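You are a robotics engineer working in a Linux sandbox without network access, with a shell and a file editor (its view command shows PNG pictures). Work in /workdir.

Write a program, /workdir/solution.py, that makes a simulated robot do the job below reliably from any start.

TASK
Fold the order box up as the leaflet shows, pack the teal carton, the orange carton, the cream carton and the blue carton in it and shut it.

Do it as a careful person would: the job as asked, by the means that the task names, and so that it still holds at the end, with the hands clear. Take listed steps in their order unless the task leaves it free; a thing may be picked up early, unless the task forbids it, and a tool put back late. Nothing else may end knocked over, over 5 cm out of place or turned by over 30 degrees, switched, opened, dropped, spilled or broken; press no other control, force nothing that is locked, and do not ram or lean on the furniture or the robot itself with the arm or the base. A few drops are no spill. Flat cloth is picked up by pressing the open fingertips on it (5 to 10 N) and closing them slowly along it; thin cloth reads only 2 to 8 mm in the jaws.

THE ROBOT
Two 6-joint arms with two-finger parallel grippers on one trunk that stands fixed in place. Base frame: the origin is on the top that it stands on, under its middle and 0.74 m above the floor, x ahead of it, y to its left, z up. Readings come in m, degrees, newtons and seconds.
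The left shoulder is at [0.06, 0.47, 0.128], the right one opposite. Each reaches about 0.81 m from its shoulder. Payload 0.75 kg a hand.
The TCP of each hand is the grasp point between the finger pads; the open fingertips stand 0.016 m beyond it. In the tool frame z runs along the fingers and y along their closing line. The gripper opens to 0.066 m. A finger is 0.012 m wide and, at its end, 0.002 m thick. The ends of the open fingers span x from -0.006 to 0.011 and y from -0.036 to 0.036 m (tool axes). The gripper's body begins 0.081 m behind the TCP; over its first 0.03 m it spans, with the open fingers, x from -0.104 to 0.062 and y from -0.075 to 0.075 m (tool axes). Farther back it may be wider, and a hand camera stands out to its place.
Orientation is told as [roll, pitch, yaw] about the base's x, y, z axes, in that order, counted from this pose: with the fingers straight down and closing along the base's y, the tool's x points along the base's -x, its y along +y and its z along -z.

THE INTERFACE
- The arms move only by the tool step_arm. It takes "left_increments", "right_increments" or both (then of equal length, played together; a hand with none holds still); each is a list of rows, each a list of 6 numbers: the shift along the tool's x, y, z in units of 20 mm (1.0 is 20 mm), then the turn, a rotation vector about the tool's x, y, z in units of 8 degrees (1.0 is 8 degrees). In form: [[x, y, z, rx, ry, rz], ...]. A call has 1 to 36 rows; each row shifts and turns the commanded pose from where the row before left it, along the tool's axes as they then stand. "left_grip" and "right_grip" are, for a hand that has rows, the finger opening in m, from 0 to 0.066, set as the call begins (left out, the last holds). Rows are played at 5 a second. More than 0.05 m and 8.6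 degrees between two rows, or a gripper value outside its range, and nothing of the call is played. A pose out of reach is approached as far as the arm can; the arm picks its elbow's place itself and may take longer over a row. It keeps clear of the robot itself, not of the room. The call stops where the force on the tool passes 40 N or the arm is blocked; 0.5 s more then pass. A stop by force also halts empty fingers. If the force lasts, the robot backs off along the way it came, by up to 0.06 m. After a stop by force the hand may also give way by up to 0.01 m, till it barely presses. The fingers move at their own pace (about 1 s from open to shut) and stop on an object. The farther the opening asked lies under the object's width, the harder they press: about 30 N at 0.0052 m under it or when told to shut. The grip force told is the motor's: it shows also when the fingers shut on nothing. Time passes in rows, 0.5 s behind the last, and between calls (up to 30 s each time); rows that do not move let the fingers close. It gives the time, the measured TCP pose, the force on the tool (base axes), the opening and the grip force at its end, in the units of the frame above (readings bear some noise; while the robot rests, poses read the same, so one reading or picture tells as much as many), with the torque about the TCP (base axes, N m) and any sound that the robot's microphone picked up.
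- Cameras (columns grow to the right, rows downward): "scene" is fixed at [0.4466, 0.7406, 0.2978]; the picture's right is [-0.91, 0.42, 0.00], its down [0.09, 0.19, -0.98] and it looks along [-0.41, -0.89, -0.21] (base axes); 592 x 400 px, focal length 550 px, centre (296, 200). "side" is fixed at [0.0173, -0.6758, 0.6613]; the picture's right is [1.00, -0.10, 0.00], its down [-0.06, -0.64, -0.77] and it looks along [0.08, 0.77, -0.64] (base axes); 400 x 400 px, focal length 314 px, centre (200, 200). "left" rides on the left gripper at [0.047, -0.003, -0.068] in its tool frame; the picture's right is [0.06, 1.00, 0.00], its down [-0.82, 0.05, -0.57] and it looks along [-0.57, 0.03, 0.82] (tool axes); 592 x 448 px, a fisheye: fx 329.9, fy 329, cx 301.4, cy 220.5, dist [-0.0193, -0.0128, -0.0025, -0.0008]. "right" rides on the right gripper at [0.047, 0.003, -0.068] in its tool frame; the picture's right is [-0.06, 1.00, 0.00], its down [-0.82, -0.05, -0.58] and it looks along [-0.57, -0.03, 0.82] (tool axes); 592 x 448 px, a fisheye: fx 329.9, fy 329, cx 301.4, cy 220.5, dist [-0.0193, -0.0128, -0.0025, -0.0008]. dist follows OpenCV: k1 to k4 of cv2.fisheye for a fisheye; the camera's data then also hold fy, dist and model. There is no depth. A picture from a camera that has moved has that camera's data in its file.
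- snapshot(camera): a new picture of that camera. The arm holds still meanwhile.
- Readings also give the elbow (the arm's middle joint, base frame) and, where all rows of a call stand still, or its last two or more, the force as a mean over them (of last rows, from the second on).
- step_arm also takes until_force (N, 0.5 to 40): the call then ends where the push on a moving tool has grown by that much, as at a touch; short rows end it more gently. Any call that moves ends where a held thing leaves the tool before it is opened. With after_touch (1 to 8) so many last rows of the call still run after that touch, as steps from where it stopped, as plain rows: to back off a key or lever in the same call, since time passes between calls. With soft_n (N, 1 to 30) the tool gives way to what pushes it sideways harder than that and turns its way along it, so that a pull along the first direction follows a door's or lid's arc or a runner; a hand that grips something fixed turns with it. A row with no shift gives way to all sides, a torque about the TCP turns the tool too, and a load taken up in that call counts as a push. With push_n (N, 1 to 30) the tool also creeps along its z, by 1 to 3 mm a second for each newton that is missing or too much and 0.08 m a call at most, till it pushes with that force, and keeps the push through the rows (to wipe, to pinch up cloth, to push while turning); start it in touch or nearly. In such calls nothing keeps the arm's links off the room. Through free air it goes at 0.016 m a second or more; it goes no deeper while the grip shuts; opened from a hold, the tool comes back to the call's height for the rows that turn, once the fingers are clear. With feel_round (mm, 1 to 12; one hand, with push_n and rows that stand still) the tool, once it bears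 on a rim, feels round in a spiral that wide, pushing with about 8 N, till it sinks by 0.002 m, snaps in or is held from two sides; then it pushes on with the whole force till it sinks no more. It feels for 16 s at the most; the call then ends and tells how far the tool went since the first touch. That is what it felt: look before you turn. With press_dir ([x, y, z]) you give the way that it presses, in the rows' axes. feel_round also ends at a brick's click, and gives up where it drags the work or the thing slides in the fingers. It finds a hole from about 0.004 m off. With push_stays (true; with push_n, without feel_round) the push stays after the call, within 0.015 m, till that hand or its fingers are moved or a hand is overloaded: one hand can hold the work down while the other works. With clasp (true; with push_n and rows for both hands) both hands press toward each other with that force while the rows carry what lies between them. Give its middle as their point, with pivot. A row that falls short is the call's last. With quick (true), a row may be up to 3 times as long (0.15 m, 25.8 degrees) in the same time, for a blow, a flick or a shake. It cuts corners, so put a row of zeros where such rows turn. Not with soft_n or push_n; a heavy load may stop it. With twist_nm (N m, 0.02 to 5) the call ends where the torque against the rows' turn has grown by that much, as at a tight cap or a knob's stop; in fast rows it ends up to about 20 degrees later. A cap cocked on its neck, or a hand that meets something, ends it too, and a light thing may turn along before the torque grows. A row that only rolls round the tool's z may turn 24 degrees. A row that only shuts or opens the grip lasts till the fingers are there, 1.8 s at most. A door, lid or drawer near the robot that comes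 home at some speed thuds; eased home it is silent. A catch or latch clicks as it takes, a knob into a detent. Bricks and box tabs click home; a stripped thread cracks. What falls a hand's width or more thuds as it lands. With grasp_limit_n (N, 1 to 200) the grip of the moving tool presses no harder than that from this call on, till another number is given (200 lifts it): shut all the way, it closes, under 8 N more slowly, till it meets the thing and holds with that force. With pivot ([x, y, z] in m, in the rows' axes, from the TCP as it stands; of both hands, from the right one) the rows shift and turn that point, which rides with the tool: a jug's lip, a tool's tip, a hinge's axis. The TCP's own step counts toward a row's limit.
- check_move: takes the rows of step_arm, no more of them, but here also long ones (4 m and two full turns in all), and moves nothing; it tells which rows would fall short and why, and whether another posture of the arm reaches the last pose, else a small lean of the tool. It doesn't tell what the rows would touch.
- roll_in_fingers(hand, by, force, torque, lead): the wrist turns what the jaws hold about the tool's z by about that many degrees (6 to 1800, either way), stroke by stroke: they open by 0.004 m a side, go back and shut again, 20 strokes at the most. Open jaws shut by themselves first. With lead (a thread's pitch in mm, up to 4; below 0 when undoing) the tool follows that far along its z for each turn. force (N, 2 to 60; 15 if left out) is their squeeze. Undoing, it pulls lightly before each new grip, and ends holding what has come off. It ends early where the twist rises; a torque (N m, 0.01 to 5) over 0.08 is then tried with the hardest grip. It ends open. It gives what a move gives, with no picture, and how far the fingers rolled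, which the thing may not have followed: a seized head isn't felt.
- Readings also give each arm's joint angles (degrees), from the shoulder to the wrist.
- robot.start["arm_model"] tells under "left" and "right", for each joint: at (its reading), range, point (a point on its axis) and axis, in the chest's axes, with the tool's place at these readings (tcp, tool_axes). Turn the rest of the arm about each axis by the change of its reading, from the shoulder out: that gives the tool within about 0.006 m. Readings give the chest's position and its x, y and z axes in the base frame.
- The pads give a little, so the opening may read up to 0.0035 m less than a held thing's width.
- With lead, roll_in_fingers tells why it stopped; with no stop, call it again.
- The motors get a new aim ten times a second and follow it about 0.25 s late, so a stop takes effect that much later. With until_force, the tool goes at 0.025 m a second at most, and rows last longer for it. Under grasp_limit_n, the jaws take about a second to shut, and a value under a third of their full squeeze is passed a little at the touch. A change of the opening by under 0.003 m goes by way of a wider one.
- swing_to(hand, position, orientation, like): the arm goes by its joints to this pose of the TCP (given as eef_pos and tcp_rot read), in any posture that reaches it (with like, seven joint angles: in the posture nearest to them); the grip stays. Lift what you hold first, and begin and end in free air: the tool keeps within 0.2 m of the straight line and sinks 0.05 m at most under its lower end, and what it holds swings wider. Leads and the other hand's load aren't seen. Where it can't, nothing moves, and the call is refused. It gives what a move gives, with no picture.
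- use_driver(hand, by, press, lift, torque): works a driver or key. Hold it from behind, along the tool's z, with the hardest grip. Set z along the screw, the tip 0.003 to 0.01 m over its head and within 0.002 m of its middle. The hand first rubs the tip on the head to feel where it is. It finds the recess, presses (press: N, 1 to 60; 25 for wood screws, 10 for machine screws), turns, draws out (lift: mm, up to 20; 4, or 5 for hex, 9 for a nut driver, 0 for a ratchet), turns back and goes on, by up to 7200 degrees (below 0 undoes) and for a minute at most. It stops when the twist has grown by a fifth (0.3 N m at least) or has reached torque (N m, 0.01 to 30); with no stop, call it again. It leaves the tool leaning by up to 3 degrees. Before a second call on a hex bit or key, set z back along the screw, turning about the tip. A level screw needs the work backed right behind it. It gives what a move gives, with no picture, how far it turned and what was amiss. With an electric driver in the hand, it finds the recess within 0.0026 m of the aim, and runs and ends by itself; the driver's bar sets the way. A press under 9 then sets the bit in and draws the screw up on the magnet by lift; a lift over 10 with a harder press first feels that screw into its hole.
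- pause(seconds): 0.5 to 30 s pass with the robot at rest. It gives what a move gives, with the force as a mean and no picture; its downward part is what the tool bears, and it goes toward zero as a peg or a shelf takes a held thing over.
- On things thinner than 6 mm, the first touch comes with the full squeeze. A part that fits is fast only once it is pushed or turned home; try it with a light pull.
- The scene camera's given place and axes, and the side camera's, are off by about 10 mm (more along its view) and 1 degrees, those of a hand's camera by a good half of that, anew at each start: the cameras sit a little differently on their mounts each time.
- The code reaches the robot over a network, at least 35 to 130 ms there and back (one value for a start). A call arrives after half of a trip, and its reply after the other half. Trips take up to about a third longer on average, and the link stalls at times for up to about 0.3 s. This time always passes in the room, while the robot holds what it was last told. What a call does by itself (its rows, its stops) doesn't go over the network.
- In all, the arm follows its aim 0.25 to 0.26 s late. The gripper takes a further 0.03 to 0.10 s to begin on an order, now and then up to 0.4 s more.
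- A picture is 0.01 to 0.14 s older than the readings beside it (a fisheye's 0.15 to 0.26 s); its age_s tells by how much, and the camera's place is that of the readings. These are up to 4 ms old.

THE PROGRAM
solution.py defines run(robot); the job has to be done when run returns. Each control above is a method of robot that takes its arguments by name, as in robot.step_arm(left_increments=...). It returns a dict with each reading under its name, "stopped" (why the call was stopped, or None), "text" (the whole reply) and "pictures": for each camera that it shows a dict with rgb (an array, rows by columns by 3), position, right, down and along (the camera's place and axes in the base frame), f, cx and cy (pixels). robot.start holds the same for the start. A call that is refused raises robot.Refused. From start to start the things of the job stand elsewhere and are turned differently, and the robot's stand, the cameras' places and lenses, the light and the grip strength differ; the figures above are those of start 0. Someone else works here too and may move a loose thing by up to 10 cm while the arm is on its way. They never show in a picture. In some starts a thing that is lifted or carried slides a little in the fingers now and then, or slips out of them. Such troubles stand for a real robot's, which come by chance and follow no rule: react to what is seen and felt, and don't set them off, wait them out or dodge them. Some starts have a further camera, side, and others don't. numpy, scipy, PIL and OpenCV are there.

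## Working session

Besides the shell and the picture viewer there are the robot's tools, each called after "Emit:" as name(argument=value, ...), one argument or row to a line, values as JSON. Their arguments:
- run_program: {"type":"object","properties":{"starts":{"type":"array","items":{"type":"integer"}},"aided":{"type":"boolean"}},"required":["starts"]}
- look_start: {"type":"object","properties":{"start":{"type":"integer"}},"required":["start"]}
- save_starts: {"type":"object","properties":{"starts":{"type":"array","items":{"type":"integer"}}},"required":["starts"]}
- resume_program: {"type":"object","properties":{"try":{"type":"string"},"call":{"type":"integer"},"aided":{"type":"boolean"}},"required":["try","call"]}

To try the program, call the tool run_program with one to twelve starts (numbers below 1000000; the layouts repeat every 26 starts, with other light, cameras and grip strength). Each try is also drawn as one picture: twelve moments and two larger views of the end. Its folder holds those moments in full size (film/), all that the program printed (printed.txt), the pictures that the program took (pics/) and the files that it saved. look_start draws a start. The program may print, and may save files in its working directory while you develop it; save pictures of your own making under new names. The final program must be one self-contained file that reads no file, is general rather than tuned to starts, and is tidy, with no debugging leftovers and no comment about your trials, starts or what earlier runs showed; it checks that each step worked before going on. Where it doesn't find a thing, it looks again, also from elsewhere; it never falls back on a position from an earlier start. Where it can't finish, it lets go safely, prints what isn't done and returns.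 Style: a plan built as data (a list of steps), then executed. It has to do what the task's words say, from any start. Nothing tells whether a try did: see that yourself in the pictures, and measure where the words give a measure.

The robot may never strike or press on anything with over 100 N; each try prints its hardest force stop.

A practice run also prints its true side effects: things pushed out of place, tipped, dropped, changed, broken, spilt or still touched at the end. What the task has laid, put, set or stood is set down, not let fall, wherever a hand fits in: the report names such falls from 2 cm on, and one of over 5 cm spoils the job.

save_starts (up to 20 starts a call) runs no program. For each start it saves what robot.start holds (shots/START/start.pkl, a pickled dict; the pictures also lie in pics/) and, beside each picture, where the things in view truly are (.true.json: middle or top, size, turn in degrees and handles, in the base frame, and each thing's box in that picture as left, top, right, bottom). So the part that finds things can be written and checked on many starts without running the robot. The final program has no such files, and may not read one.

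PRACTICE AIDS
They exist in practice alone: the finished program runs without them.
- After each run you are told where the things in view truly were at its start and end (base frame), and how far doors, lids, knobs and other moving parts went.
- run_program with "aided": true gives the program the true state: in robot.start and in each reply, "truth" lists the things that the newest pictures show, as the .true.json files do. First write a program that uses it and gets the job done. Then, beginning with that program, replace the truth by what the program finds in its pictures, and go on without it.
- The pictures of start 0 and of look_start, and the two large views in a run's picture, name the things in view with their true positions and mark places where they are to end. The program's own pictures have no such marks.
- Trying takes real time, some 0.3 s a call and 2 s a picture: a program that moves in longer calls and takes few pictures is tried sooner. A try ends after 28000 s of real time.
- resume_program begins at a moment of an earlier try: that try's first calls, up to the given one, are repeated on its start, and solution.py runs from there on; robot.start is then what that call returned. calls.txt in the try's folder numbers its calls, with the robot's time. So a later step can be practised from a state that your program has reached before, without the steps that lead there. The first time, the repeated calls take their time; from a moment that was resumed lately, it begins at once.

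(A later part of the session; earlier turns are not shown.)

```bash
cd /workdir; ls -la dev runs | head -80
```

```text
dev:
total 88
drwxr-xr-x 3 agent agent  4096 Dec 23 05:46 .
drwxr-xr-x 8 agent agent  4096 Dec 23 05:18 ..
drwxr-xr-x 2 agent agent  4096 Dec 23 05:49 __pycache__
-rw-r--r-- 1 agent agent   694 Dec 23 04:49 cam0.py
-rw-r--r-- 1 agent agent  2986 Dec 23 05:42 coll.py
-rw-r--r-- 1 agent agent  2959 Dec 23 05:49 devlib.py
-rw-r--r-- 1 agent agent  1080 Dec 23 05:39 hand.py
-rw-r--r-- 1 agent agent  1177 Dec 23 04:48 kin.py
-rw-r--r-- 1 agent agent  1509 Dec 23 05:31 layouts.py
-rw-r--r-- 1 agent agent  3198 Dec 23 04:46 lib0.py
-rw-r--r-- 1 agent agent   970 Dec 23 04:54 mont.py
-rw-r--r-- 1 agent agent  3272 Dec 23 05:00 p1_base.py
-rw-r--r-- 1 agent agent  9762 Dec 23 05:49 p2_arm.py
-rw-r--r-- 1 agent agent  3755 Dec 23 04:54 p3_box.py
-rw-r--r-- 1 agent agent 10038 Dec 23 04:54 p4_vision.py
-rw-r--r-- 1 agent agent   774 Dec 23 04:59 plot.py
-rw-r--r-- 1 agent agent  1529 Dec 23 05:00 survey0.py
-rw-r--r-- 1 agent agent  3234 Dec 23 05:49 x_fold.py

runs:
total 92
drwxr-xr-x 23 agent agent 4096 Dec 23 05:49 .
drwxr-xr-x  8 agent agent 4096 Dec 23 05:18 ..
drwxr-xr-x  3 agent agent 4096 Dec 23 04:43 003_start2
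drwxr-xr-x  4 agent agent 4096 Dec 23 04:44 004_start2
drwxr-xr-x  4 agent agent 4096 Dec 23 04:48 005_start2
drwxr-xr-x  4 agent agent 4096 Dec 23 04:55 006_start0
drwxr-xr-x  4 agent agent 4096 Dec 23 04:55 006_start2
drwxr-xr-x  4 agent agent 4096 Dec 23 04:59 007_start2
drwxr-xr-x  4 agent agent 4096 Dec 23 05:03 008_start2
drwxr-xr-x  4 agent agent 4096 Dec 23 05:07 009_start2
drwxr-xr-x  4 agent agent 4096 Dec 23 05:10 010_start2
drwxr-xr-x  4 agent agent 4096 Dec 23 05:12 011_start2
drwxr-xr-x  4 agent agent 4096 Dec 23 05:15 012_start2
drwxr-xr-x  4 agent agent 4096 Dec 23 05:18 013_start2
drwxr-xr-x  4 agent agent 4096 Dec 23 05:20 014_start2
drwxr-xr-x  4 agent agent 4096 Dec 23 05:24 015_start2
drwxr-xr-x  4 agent agent 4096 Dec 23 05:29 016_start2
drwxr-xr-x  4 agent agent 4096 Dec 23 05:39 017_start2
drwxr-xr-x  4 agent agent 4096 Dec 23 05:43 018_start24
drwxr-xr-x  4 agent agent 4096 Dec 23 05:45 019_start24
drwxr-xr-x  4 agent agent 4096 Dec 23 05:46 020_start24
drwxr-xr-x  4 agent agent 4096 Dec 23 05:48 021_start24
drwxr-xr-x  4 agent agent 4096 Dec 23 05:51 022_start24
```

```bash
cd /workdir; cat dev/p1_base.py dev/p2_arm.py
```

```text
import numpy as np
import cv2
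from scipy.ndimage import gaussian_filter, map_coordinates
from scipy.optimize import least_squares
from scipy.spatial.transform import Rotation

HANDS = ("left", "right")
DOWN = np.diag([-1.0, 1.0, -1.0])
UP = np.array([0.0, 0.0, 1.0])
TIP = np.array([0.0038, 0.0, 0.016])  # middle of the fingertips, in the tool frame
OPEN = 0.066


class Trouble(Exception):
    """A step that cannot be finished."""


# ---------------------------------------------------------------- geometry

def turn(axis, angle):
    """Rotation matrix about a unit axis; the angle is in radians."""
    x, y, z = axis
    c, s = np.cos(angle), np.sin(angle)
    d = 1 - c
    return np.array([[c + x * x * d, x * y * d - z * s, x * z * d + y * s],
                     [x * y * d + z * s, c + y * y * d, y * z * d - x * s],
                     [x * z * d - y * s, y * z * d + x * s, c + z * z * d]])


def rot_x(degrees):
    return turn((1, 0, 0), np.radians(degrees))


def rot_y(degrees):
    return turn((0, 1, 0), np.radians(degrees))


def rot_z(degrees):
    return turn((0, 0, 1), np.radians(degrees))


def exp_rot(vector):
    angle = np.sqrt(vector @ vector)
    return turn(vector / angle, angle) if angle > 1e-12 else np.eye(3)


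def log_rot(matrix):
    skew = np.array([matrix[2, 1] - matrix[1, 2], matrix[0, 2] - matrix[2, 0], matrix[1, 0] - matrix[0, 1]]) / 2
    sine, cosine = np.sqrt(skew @ skew), (np.trace(matrix) - 1) / 2
    if cosine < -0.9:
        return Rotation.from_matrix(matrix).as_rotvec()
    return skew * (np.arctan2(sine, cosine) / sine if sine > 1e-12 else 1.0)


def nearest_rotation(matrix):
    u, _, v = np.linalg.svd(matrix)
    return u @ v


def wrap(degrees, period=360.0):
    return (degrees + period / 2) % period - period / 2


def hand_rot(heading, lean=0.0, spin=0.0):
    """Tool axes: the fingers lean from straight down toward the heading, then spin about themselves."""
    return rot_z(heading) @ rot_y(-lean) @ DOWN @ rot_z(spin)


class Pose:
    """A place p with axes R; as the aim of a hand, also the force that the hand is to exert there."""

    def __init__(self, p, R=np.eye(3), push=(0, 0, 0)):
        self.p, self.R, self.push = np.asarray(p, float), R, np.asarray(push, float)

    def __matmul__(self, other):
        if isinstance(other, Pose):
            return Pose(self.p + self.R @ other.p, self.R @ other.R, self.R @ other.push)
        return np.asarray(other, float) @ self.R.T + self.p

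    def inv(self):
        return Pose(-self.R.T @ self.p, self.R.T)

    def shifted(self, by):
        return Pose(self.p + by, self.R, self.push)

    def pressing(self, newtons):
        return Pose(self.p, self.R, -newtons * UP)

    def toward(self, other, part):
        return Pose(self.p + (other.p - self.p) * part, self.R @ exp_rot(log_rot(self.R.T @ other.R) * part),
                    self.push + (other.push - self.push) * part)

    def gap(self, other):
        """Distance in m and angle in degrees."""
        return np.linalg.norm(other.p - self.p), np.degrees(np.linalg.norm(log_rot(self.R.T @ other.R)))

    @property
    def yaw(self):
        return np.degrees(np.arctan2(self.R[1, 0], self.R[0, 0]))


def on_table(x, y, yaw):
    return Pose([x, y, 0.0], rot_z(yaw))


# ---------------------------------------------------------------- arms

JOINTS = [0, 1, 3, 4, 5, 6]  # the third reading is no joint


class Arm:
    """One arm: its chain of joints, where it truly is for given readings, and how it trails its command."""

    def __init__(self, name, start):
        model, chest = start["arm_model"][name], np.array(start["chest position"])
        self.name = name
        self.at = np.radians(np.array(model["at"])[JOINTS])
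        self.points = np.array(model["point"])[JOINTS] + chest
        self.axes = np.array(model["axis"])[JOINTS]
        self.axes /= np.linalg.norm(self.axes, axis=1)[:, None]
        self.limits = np.radians(np.array(model["range"])[JOINTS]) + np.radians([2.5, -2.5])
        self.rest = Pose(np.array(model["tcp"]) + chest, nearest_rotation(np.array(model["tool_axes"]).T))
        side = 1 if name == "left" else -1
        self.nominal_mount = Pose([0.047, -0.003 * side, -0.068], rot_z(90 - 3.4 * side) @ rot_x(-35.1))
        self.errors = np.zeros(len(ERROR_SPREAD))
        self.trailing = []
        self.friction, self.bias = FRICTION.copy(), np.zeros(6)
        self.way = np.zeros(6)
        self.read(start)
        self.resync()

    def chain(self, q):
        """Tool pose, joint axes and joint points for joint angles q."""
        R, t, axes, points = np.eye(3), np.zeros(3), np.empty((6, 3)), np.empty((6, 3))
        for i in range(6):
            axes[i], points[i] = R @ self.axes[i], R @ self.points[i] + t
            R = R @ turn(self.axes[i], q[i] - self.at[i])
            t = points[i] - R @ self.points[i]
        return Pose(t, R) @ self.rest, axes, points

    def weight_torque(self, q):
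        """Rough torque of the arm's own weight about each joint."""
        tool, axes, points = self.chain(q)
        masses = [(1.0, (points[1] + points[2]) / 2, 1), (0.8, (points[2] + points[4]) / 2, 3),
                  (0.9, (points[4] + tool.p) / 2 - 0.01 * tool.R[:, 0], 5)]
        torque = np.zeros(6)
        for mass, centre, last in masses:
            lever = centre - points[:last + 1]
            torque[:last + 1] += 9.8 * mass * (lever[:, 0] * axes[:last + 1, 1] - lever[:, 1] * axes[:last + 1, 0])
        return torque

    def deviation(self, torque, way, errors):
        """How far the true joint angles lie from their readings: offset, flex and play."""
        loaded = np.tanh(torque / PLAY_TORQUE)
        return errors[:6] + errors[12:18] * torque + errors[18:24] * (loaded - way * (1 - loaded ** 2))

    def mount(self, errors=None):
        errors = self.errors if errors is None else errors
        return Pose(self.nominal_mount.p + errors[6:9], exp_rot(errors[9:12]) @ self.nominal_mount.R)

    def true_tool(self, q, way):
        return self.chain(q + self.deviation(self.weight_torque(q), way, self.errors))[0]

    def solve(self, tool, q):
        """Joint angles near q that put the chain's tool at a pose, and what is left over."""
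        q = q.copy()
        for _ in range(40):
            now, axes, points = self.chain(q)
            miss = np.r_[tool.p - now.p, 0.2 * log_rot(tool.R @ now.R.T)]
            if np.abs(miss).max() < 2e-6:
                break
            jac = np.vstack([np.cross(axes, now.p - points).T, 0.2 * axes.T])
            step = np.linalg.solve(jac.T @ jac + 1e-6 * np.eye(6), jac.T @ miss)
            q += step * min(1.0, 0.3 / np.abs(step).max())
        return q, np.linalg.norm(miss)

    def joints_for(self, tip, q, way):
        """Readings at which the fingertips truly stand at a pose."""
        off = self.deviation(self.weight_torque(q), way, self.errors)
        true, miss = self.solve(tip @ Pose(-TIP), q + off)
        q = true - self.deviation(self.weight_torque(true), way, self.errors)
        if miss > 1e-3 or np.any(q < self.limits[:, 0]) or np.any(q > self.limits[:, 1]):
            raise Trouble(f"the {self.name} arm does not reach {np.round(tip.p, 3)} (joints {np.degrees(q).round()})")
        return q

    def read(self, reply):
        name = self.name
        self.reading = Pose(reply[name + "_eef_pos"],
                            Rotation.from_euler("xyz", reply[name + "_tcp_rot"], degrees=True).as_matrix() @ DOWN)
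        self.angles = reply[name + "_joint angles"]
        q = np.radians(np.array(self.angles)[JOINTS])
        self.q = (q + self.solve(self.reading, q)[0]) / 2
        self.force = np.array(reply[name + "_wrist_force"])
        self.width = reply[name + "_grip_width"]
        self.squeeze = reply[name + "_grasp_force"]

    def resync(self):
        """Takes the measured pose as the commanded one."""
        self.command, self.q_command, self.q_goal = self.reading, self.q.copy(), self.q.copy()
        self.goal = self.tip

    @property
    def tip(self):
        return self.true_tool(self.q, self.way) @ Pose(TIP)

    @property
    def camera(self):
        return self.true_tool(self.q, self.way) @ self.mount()

    def effort(self, tip, q):
        """How far the soft joints have to be led on for the fingertips to exert their push."""
        _, axes, points = self.chain(q)
        return np.cross(axes, tip.p - points) @ tip.push / STIFFNESS

    def commands_for(self, tips):
        """Joint commands that lead the fingertips through poses, ahead by the friction and the sag."""
        q, way, anchor, plan = self.q_goal, self.way, self.q_goal + self.effort(self.goal, self.q_goal), []
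        for tip in tips:
            q = self.joints_for(tip, q, way)
            led = q + self.effort(tip, q)
            moved = np.abs(led - anchor) > np.radians(0.12)
            way, anchor = np.where(moved, np.sign(led - anchor), way), np.where(moved, led, anchor)
            plan.append((tip, q, way, led + self.friction * way - SAG * self.weight_torque(q) + self.bias))
        return plan

    def learn_trailing(self):
        """Refits friction and bias from how far the arm came to rest behind its command in free air."""
        self.trailing.append((self.way.copy(), self.q_command - self.q + SAG * self.weight_torque(self.q)))
        way, behind = (np.array(column) for column in zip(*self.trailing))
        for i in range(6):
            rows = np.vstack([np.c_[way[:, i], np.ones(len(way))], np.diag([2.0, 1.0])])
            self.friction[i], self.bias[i] = np.linalg.lstsq(rows, np.r_[behind[:, i], 2 * FRICTION[i], 0], rcond=None)[0]


FRICTION = np.radians([0.33, 0.48, 0.5, 0.15, 0.15, 0.3])
SAG = np.radians([0.0, 0.08, 0.11, 0.3, 0.0, 0.0])  # per N m
STIFFNESS = np.array([250.0, 250.0, 240.0, 80.0, 80.0, 40.0])  # N m per radian
PLAY_TORQUE = np.array([0.3, 0.3, 0.3, 0.08, 0.1, 0.03])
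ERROR_SPREAD = np.r_[np.radians([1.0, 1.0, 1.0, 2.0, 2.0, 2.0]), [0.005] * 3, np.radians([0.7] * 3),
                     np.radians([0.01, 0.08, 0.15, 0.6, 0.5, 0.1]), np.radians([0.2, 0.05, 0.05, 0.3, 0.3, 0.3])]


class Rig:
    """Both arms, moved through true fingertip poses."""

    def __init__(self, robot):
        self.robot = robot
        self.arms = {name: Arm(name, robot.start) for name in HANDS}

    def take(self, reply):
        for arm in self.arms.values():
            arm.read(reply)
        return reply

    def move(self, paths, grip=None, pace=0.02, swing=6.0, wait=0, **options):
        """Leads each arm in paths through its list of poses, in step; returns False if the move was stopped."""
        tips = {arm: [] for arm in paths}
        last = {arm: arm.goal for arm in paths}
        for i in range(max(len(path) for path in paths.values())):
            aims = {arm: path[min(i, len(path) - 1)] for arm, path in paths.items()}
            gaps = np.array([last[arm].gap(aims[arm]) for arm in paths])
            count = max(1, int(np.ceil((gaps / [pace, swing]).max() - 1e-6)))
            for arm in paths:
                tips[arm] += [last[arm].toward(aims[arm], k / count) for k in range(1, count + 1)]
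            last = aims
        plans = {arm: arm.commands_for(tips[arm] + [last[arm]] * wait) for arm in paths}
        for first in range(0, len(next(iter(plans.values()))), 36):
            if not self.play({arm: plan[first:first + 36] for arm, plan in plans.items()}, grip or {}, options):
                return False
        return True

    def play(self, plans, grip, options):
        call = dict(options)
        for arm, plan in plans.items():
            rows = []
            for arm.goal, arm.q_goal, arm.way, arm.q_command in plan:
                aim = arm.chain(arm.q_command)[0]
                step = arm.command.inv() @ aim
                rows.append([float(x) for x in np.r_[step.p / 0.02, np.degrees(log_rot(step.R)) / 8]])
                arm.command = aim
            call[arm.name + "_increments"] = rows
            if arm in grip:
                call[arm.name + "_grip"] = float(grip[arm])
        reply = self.take(self.robot.step_arm(**call))
        if reply["stopped"] or "out of reach" in reply["text"]:
            for arm in self.arms.values() if reply["stopped"] else plans:
                arm.resync()
            return False
        for arm in plans:
            if np.abs(arm.q - arm.q_goal).max() > 0.2:
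                arm.q_goal = arm.joints_for(arm.goal, arm.q, arm.way)
        return True

    def sync(self, arm):
        """Makes the commanded pose a known one. The arm has to be in free air."""
        aim = arm.chain(arm.q - SAG * arm.weight_torque(arm.q))[0]
        angles = Rotation.from_matrix(aim.R @ DOWN).as_euler("xyz", degrees=True)
        self.take(self.robot.swing_to(hand=arm.name, position=aim.p.tolist(), orientation=angles.tolist(), like=list(arm.angles)))
        arm.resync()
        arm.command = aim

    def picture(self, camera):
        return self.robot.snapshot(camera=camera)["pictures"][camera]
```

```bash
cd /workdir; cat dev/p3_box.py dev/x_fold.py dev/devlib.py dev/survey0.py; cat solution.py
```

```text
# ---------------------------------------------------------------- the box
# Box frame: the origin lies under the middle of the floor, u (x) runs to the box's right, v (y) toward its lid.

CARD = 0.003
HALF_WIDTH, HALF_DEPTH, WALL = 0.0965, 0.0715, 0.048


def mirrored(half):
    return half + [(-u, v) for u, v in half[::-1]]


def make_panels():
    """name: (parent, point on the crease, axis that folds it up, outline counter-clockwise), lying flat, in m."""
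    panels = {
        "floor": (None, (0, 0), (1, 0), mirrored([(96.5, -71.5), (96.5, 71.5)])),
        "front": ("floor", (0, -71.5), (-1, 0), mirrored([(97, -119.6), (97, -71.5)])),
        "top": ("front", (0, -119.6), (-1, 0), mirrored([(94.3, -126.6), (94.3, -119.6)])),
        "inner": ("top", (0, -126.6), (-1, 0), mirrored(
            [(37, -172.6), (38, -175.8), (69, -175.8), (70, -172.6), (90.8, -172.6), (94, -126.6)])),
        "back": ("floor", (0, 71.5), (1, 0), mirrored([(96.5, 71.5), (96.5, 119.6)])),
        "lid": ("back", (0, 119.6), (1, 0), mirrored([(92.2, 119.6), (92.2, 252.7)])),
        "flap": ("lid", (0, 252.7), (1, 0), mirrored([(86.8, 252.7), (75.5, 292.3)])),
    }
    right = {
        "side": ("floor", (96.5, 0), (0, -1), [(96.5, -68.3), (144.5, -68.3), (144.5, 68.3), (96.5, 68.3)]),
        "front ear": ("side", (0, -68.3), (-1, 0),
                      [(99.8, -128.4), (132.5, -128.4), (142.6, -108.3), (142.6, -68.3), (99.8, -68.3)]),
        "back ear": ("side", (0, 68.3), (1, 0),
                     [(99.6, 68.3), (142.6, 68.3), (142.6, 104), (132.4, 123.8), (99.6, 123.8)]),
        "wing": ("lid", (92.2, 0), (0, -1),
                 [(92.2, 126), (100, 127.5), (108, 133), (120, 146), (132, 169.5), (132, 230), (92.2, 245.8)]),
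    }
    for name, (parent, point, axis, outline) in right.items():
        for side, sign in (("right ", 1), ("left ", -1)):
            panels[side + name] = (side + parent if parent == "side" else parent, (point[0] * sign, point[1]),
                                   (axis[0], axis[1] * sign), [(u * sign, v) for u, v in outline[::sign]])
    return {name: (parent, np.r_[np.array(point) / 1000, CARD / 2], np.r_[axis, 0.0], np.array(outline) / 1000)
            for name, (parent, point, axis, outline) in panels.items()}


PANELS = make_panels()
SLOTS = [np.array([(a, -67), (a, -62.7), (b, -62.7), (b, -67)]) / 1000 for a, b in ((35.8, 71.5), (-71.5, -35.8))]


def panel_poses(angles):
    """Where each panel's flat outline goes when the creases stand at these angles (degrees; 0 if left out)."""
    poses = {}
    for name, (parent, point, axis, _) in PANELS.items():
        R = turn(axis, np.radians(angles.get(name, 0.0)))
        poses[name] = (poses[parent] if parent else Pose([0, 0, 0])) @ Pose(point - R @ point, R)
    return poses


def cut_edges():
    """Points along the cut edges: panel number, place on the flat sheet, outward normal."""
    rows = []
    for number, (name, (parent, point, axis, outline)) in enumerate(PANELS.items()):
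        creases = [(point, axis)] * bool(parent) + [(p, a) for up, p, a, _ in PANELS.values() if up == name]
        for ring in [outline] + (SLOTS if name == "floor" else []):
            for a, b in zip(ring, np.roll(ring, -1, axis=0)):
                length = np.linalg.norm(b - a)
                along = (b - a) / length
                if any(abs((a - p[:2]) @ [x[1], -x[0]]) + abs((b - p[:2]) @ [x[1], -x[0]]) < 1e-4 for p, x in creases):
                    continue
                rows += [(number, *(a + along * t), along[1], -along[0]) for t in np.arange(0.003, length - 0.002, 0.003)]
    rows = np.array(rows)
    return rows[:, 0].astype(int), rows[:, 1:3], rows[:, 3:5]


EDGE_PANEL, EDGE_PLACE, EDGE_NORMAL = cut_edges()

CREASE_TORQUE = 1.6  # N m per m of crease
def crease_frame(box, name, along=0.0):
    _, point, axis, _ = PANELS[name]
    inward = np.cross(axis, UP)
    return box @ Pose(point * [1, 1, 0] + np.abs(axis) * along, np.c_[inward, np.cross(UP, inward), UP])

def finger(frame, x, z, lean, spin, width=0.0, push=(0, 0), skew=0.0, y=0.0):
    R = hand_rot(skew, lean, spin)
    return frame @ Pose(np.array([x, y, z]) + R[:, 1] * np.sign(spin) * width / 2, R, (push[0], 0, push[1]))

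def on_arc(angle, radius, below):
    c, s = np.cos(np.radians(angle)), np.sin(np.radians(angle))
    return -radius * c - below * s, CARD / 2 + radius * s - below * c

def arc_force(angle, along, across):
    c, s = np.cos(np.radians(angle)), np.sin(np.radians(angle))
    return along * c + across * s, -along * s + across * c

class X:
    def __init__(s,rig,box): s.rig,s.box=rig,box;s.L,s.R=rig.arms['left'],rig.arms['right']
    def go(s,tag,paths,**k):
        r=s.rig.move(paths,**k);report(s.rig,tag,s.box,paths);return r
    def wait(s,t): s.rig.take(s.rig.robot.pause(seconds=t));print('  wait',s.rig.robot.ang())
    def P(s,u,v,z,hd,ln=0,sp=0,f=0): return (s.box@Pose([u,v,z],hand_rot(hd,ln,sp))).pressing(f)
    def over(s,aims,z=.09,grip=None):
        s.go('over',{a:[Pose([*a.goal.p[:2],max(z,a.goal.p[2])],a.goal.R),Pose([*p.p[:2],max(z,p.p[2])],p.R),p] for a,p in aims.items()},grip=grip,pace=.025)
    def press(s,a,p,f=15):
        s.go('hold',{a:[p.shifted([0,0,.006])]},pace=.01);s.go('hold',{a:[p.pressing(f)]},pace=.003)
    def crack(s,a,C,L,spin,top=27,tq=.22,N=15,W=.04):
        F=lambda x,z,push=(0,0):finger(C,x,z,8,spin,W,push)
        s.go('down',{a:[F(-L-.006,.006)]},grip={a:W},pace=.01)
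        s.go('down',{a:[F(-L-.005,0,(0,-2))]},pace=.003)
        low=lambda:(C.inv()@(a.tip@np.array([0,-np.sign(spin)*a.width/2,0])))
        z0=low()[2];gauge=lambda:(a.width-W)*5500
        fx,fz=12,-6
        for k in range(12):
            s.go('edge',{a:[F(-L,0,(fx,fz)).toward(a.goal,.5),F(-L,0,(fx,fz))]},pace=.002);p=low();print('     ',round(fx),round(fz),p*1e3,(p[2]-z0)*1e3)
            if gauge()<N-2: d=min(6,N+1-gauge());fx+=d;fz-=.3*d
            elif p[2]-z0>.0012: break
            else: fz+=3
        for t0,t1 in ((0,9),(9,18),(18,top)):
            pts=[]
            for t in np.linspace(t0,t1,4)[1:]:
                f=np.array(arc_force(t,N,tq/L*min(1,t/8)))+[fx-N,fz];pts.append(F(*on_arc(t,L,CARD/2),f))
            s.go('crack',{a:pts},pace=.004);print('     ',round(fx),round(fz),low()*1e3)
            fx+=np.clip(N-gauge(),-3,4)
        x,z=on_arc(top,L,CARD/2)
        s.go('off',{a:[F(x-.002,z),F(-L-.012,z)]},pace=.006)
    def fold(s,a,C,L,spin,top,skew=0,hold=10,tq=.18,W=.05,r=None,lean=45,back=45):
        F=lambda x,z,push=(0,0),ln=lean:finger(C,x,z,ln,spin,W,push,skew)
        r=r or L-.011
        s.go('scoop',{a:[F(-L-.012,.02),F(-L-.01,.004)]},grip={a:W},pace=.01)
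        s.go('scoop',{a:[F(-L+.005,.004)]},pace=.004)
        s.go('fold',{a:[F(*on_arc(t,r+(L-.006-r)*max(0,1-(t-12)/40),.002),arc_force(t,0,tq/r)) for t in np.linspace(12,top,12)]},pace=.006)
        if hold: s.wait(hold)
        s.go('back',{a:[F(*on_arc(t,r,.002)) for t in np.linspace(top,back,5)[1:]]},pace=.012)
import glob,pickle,time,sys,os
for _f in sorted(glob.glob('/workdir/dev/p[0-9]*_*.py')): exec(compile(open(_f).read(),_f,'exec'))
np.set_printoptions(precision=2,suppress=True,linewidth=200)
class Spy:
    """wraps robot: counts calls, keeps truth"""
    def __init__(s,robot,n=0):
        s.robot=robot;s.start=robot.start;s.Refused=robot.Refused;s.n=n;s.truth={};s.take(robot.start);s.last=robot.start
    def take(s,r):
        s.fresh=set()
        for t in r.get('truth') or []: n=t['name'].replace('order box ','');s.truth[n]=t;s.fresh.add(n)
    def __getattr__(s,name):
        def f(**k):
            r=getattr(s.robot,name)(**k);s.n+=1
            if name!='check_move': s.take(r)
            if name not in('snapshot','check_move'): s.last=r
            x=[l for l in r['text'].split('\n') if not l.startswith(('left_','right_','t:','chest','left joints','right joints','stops so far','taken'))]
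            if x and name!='check_move': print('  !!',s.n,x)
            return r
        return f
    def box(s):
        t=s.truth['order box'];return on_table(t['centre'][0],t['centre'][1],t['yaw'])
    def ang(s):
        t=s.truth.get('order box')
        if not t: return ''
        return f"box {t['centre']} {t['yaw']} t{t['tilt']} "+' '.join(''.join(w[0] for w in n.split())+f"={t['now']:.0f}"+('' if n in s.fresh else '?') for n,t in s.truth.items() if abs(t.get('now',0))>.7)
def report(rig,tag,box=None,arms=None):
    o=[]
    for a in arms or rig.arms.values():
        B=(box or Pose([0,0,0])).inv()
        o.append(f"{a.name[0]} at{np.round((B@a.tip.p)*1e3).astype(int)} e{np.round(B.R@(a.tip.p-a.goal.p)*1e3,1)} F{np.round(B.R@a.force).astype(int)} w{a.width*1e3:.1f} g{a.squeeze:.1f}")
    print(rig.robot.n,tag,' | '.join(o),rig.robot.ang())
def dump(rig,extra=None):
    pickle.dump(({n:a.__dict__ for n,a in rig.arms.items()},extra,rig.robot.truth),open(f'state{rig.robot.n}.pkl','wb'));print('STATE',rig.robot.n)
def load(robot,run,n):
    d,extra,truth=pickle.load(open(glob.glob(f'/workdir/runs/{run}*/state{n}.pkl')[0],'rb'))
    rig=Rig.__new__(Rig);rig.robot=Spy(robot,n);rig.robot.truth={**truth,**rig.robot.truth};rig.arms={}
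    for k,v in d.items(): a=Arm.__new__(Arm);a.__dict__.update(v);rig.arms[k]=a
    return rig,extra
exec(open('/workdir/dev/coll.py').read())
_play=Rig.play
def _checked(rig,plans,grip,options):
    worst=[1,1,1]
    n=len(next(iter(plans.values())))
    for i in sorted(set(range(0,n,3))|{n-1}):
        P=[hand_points(*((plans[a][i][0],grip.get(a,a.width),a,plans[a][i][1]) if a in plans else (a.goal,a.width,a,a.q_goal))) for a in rig.arms.values()]
        worst=np.minimum(worst,[cKDTree(P[0][::2]).query(P[1][::2],distance_upper_bound=.03)[0].min(),min(mast_gap(p) for p in P),min(p[2*len(_F):,2].min() for p in P)])
    if min(worst[0]-.012,worst[1]-.015,worst[2]-.012)<0: print('  ?? gaps hands/mast/table',np.round(worst*1e3))
    return _play(rig,plans,grip,options)
Rig.play=_checked
def survey(rig):
    L,R=rig.arms['left'],rig.arms['right'];arms=[L,R]
    t=time.process_time()
    for a in arms: rig.sync(a)
    rig.move({L:[Pose([.2,.25,.22],hand_rot(-90))],R:[Pose([.2,-.25,.22],hand_rot(90))]},pace=.03)
    views=[View(rig.picture(a.name),a) for a in arms]
    for a in arms:a.learn_trailing()
    box=find_blank(views);print('blank',box.p*1e3,box.yaw,rig.robot.ang(),time.process_time()-t)
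    S=[];tips={a:[] for a in arms}
    def add(v):
        f=fit_flat(v,box);tp=fingertips_in_camera(v)
        if tp is not None: tips[v.arm].append(tp)
        if f: S.append((v,0,*f))
        else: print('no fit',getattr(v,'share',0))
    for v in views: add(v)
    cal=lambda:calibrate(arms,S,{a:np.median(tips[a],0) for a in arms if tips[a]},[box])
    (box,),res=cal()
    for (u,v,z,hd,ln,sp) in [(.15,.05,.1,0,0,0),(.17,.03,.06,0,30,0),(.16,.04,.1,0,30,70),(.15,0,.1,0,0,-50),(.16,.08,.1,0,30,-70),(.15,.1,.12,0,-10,40)]:
        P={}
        for a in arms:
            s=np.sign((box.inv()@a.points[0])[0]);P[a]=[box@Pose([s*u,v,z],hand_rot(90+90*s+hd*s,ln,sp*s))]
        rig.move(P,pace=.03);report(rig,'cal',box)
        for a in arms: a.learn_trailing();add(View(rig.picture(a.name),a))
    (box,),res=cal()
    print('blank',box.p*1e3,box.yaw,np.abs(res).max(1),np.array([s[0].share for s in S]),time.process_time()-t)
    for a in arms: print(np.degrees(a.errors[:6]),a.errors[6:9]*1e3,np.degrees(a.errors[9:]),'\n fr',np.degrees(a.friction),np.degrees(a.bias),np.std(tips[a],0)*1e3)
    return box
import sys; sys.path.insert(0,'/workdir/dev')
import devlib; from devlib import *
exec(open('/workdir/dev/x_fold.py').read())
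def run(robot):
    rig,box=load(robot,'018_start24',23);x=X(rig,box);L,R=x.L,x.R
    for name,a,h,spin,skew,hp in (('left side',L,R,-90,-10,x.P(0,0,.0045,180+30,45,0)),('right side',R,L,90,25,x.P(0,0,.0045,-70,35,0))):
        C=crease_frame(box,name)
        x.over({a:finger(C,-.054,.03,8,spin,.04),h:hp.shifted([0,0,.03])},grip={a:.04,h:0})
        x.press(h,hp)
        x.crack(a,C,.048,spin)
        x.fold(a,C,.048,spin,132,skew,hold=10)
        x.go('up',{a:[a.goal.shifted(C.R@[-.02,0,0]),a.goal.shifted(C.R@[-.02,0,.06])],h:[h.goal.pressing(0).shifted([0,0,.07])]})
    dump(rig,box)
```

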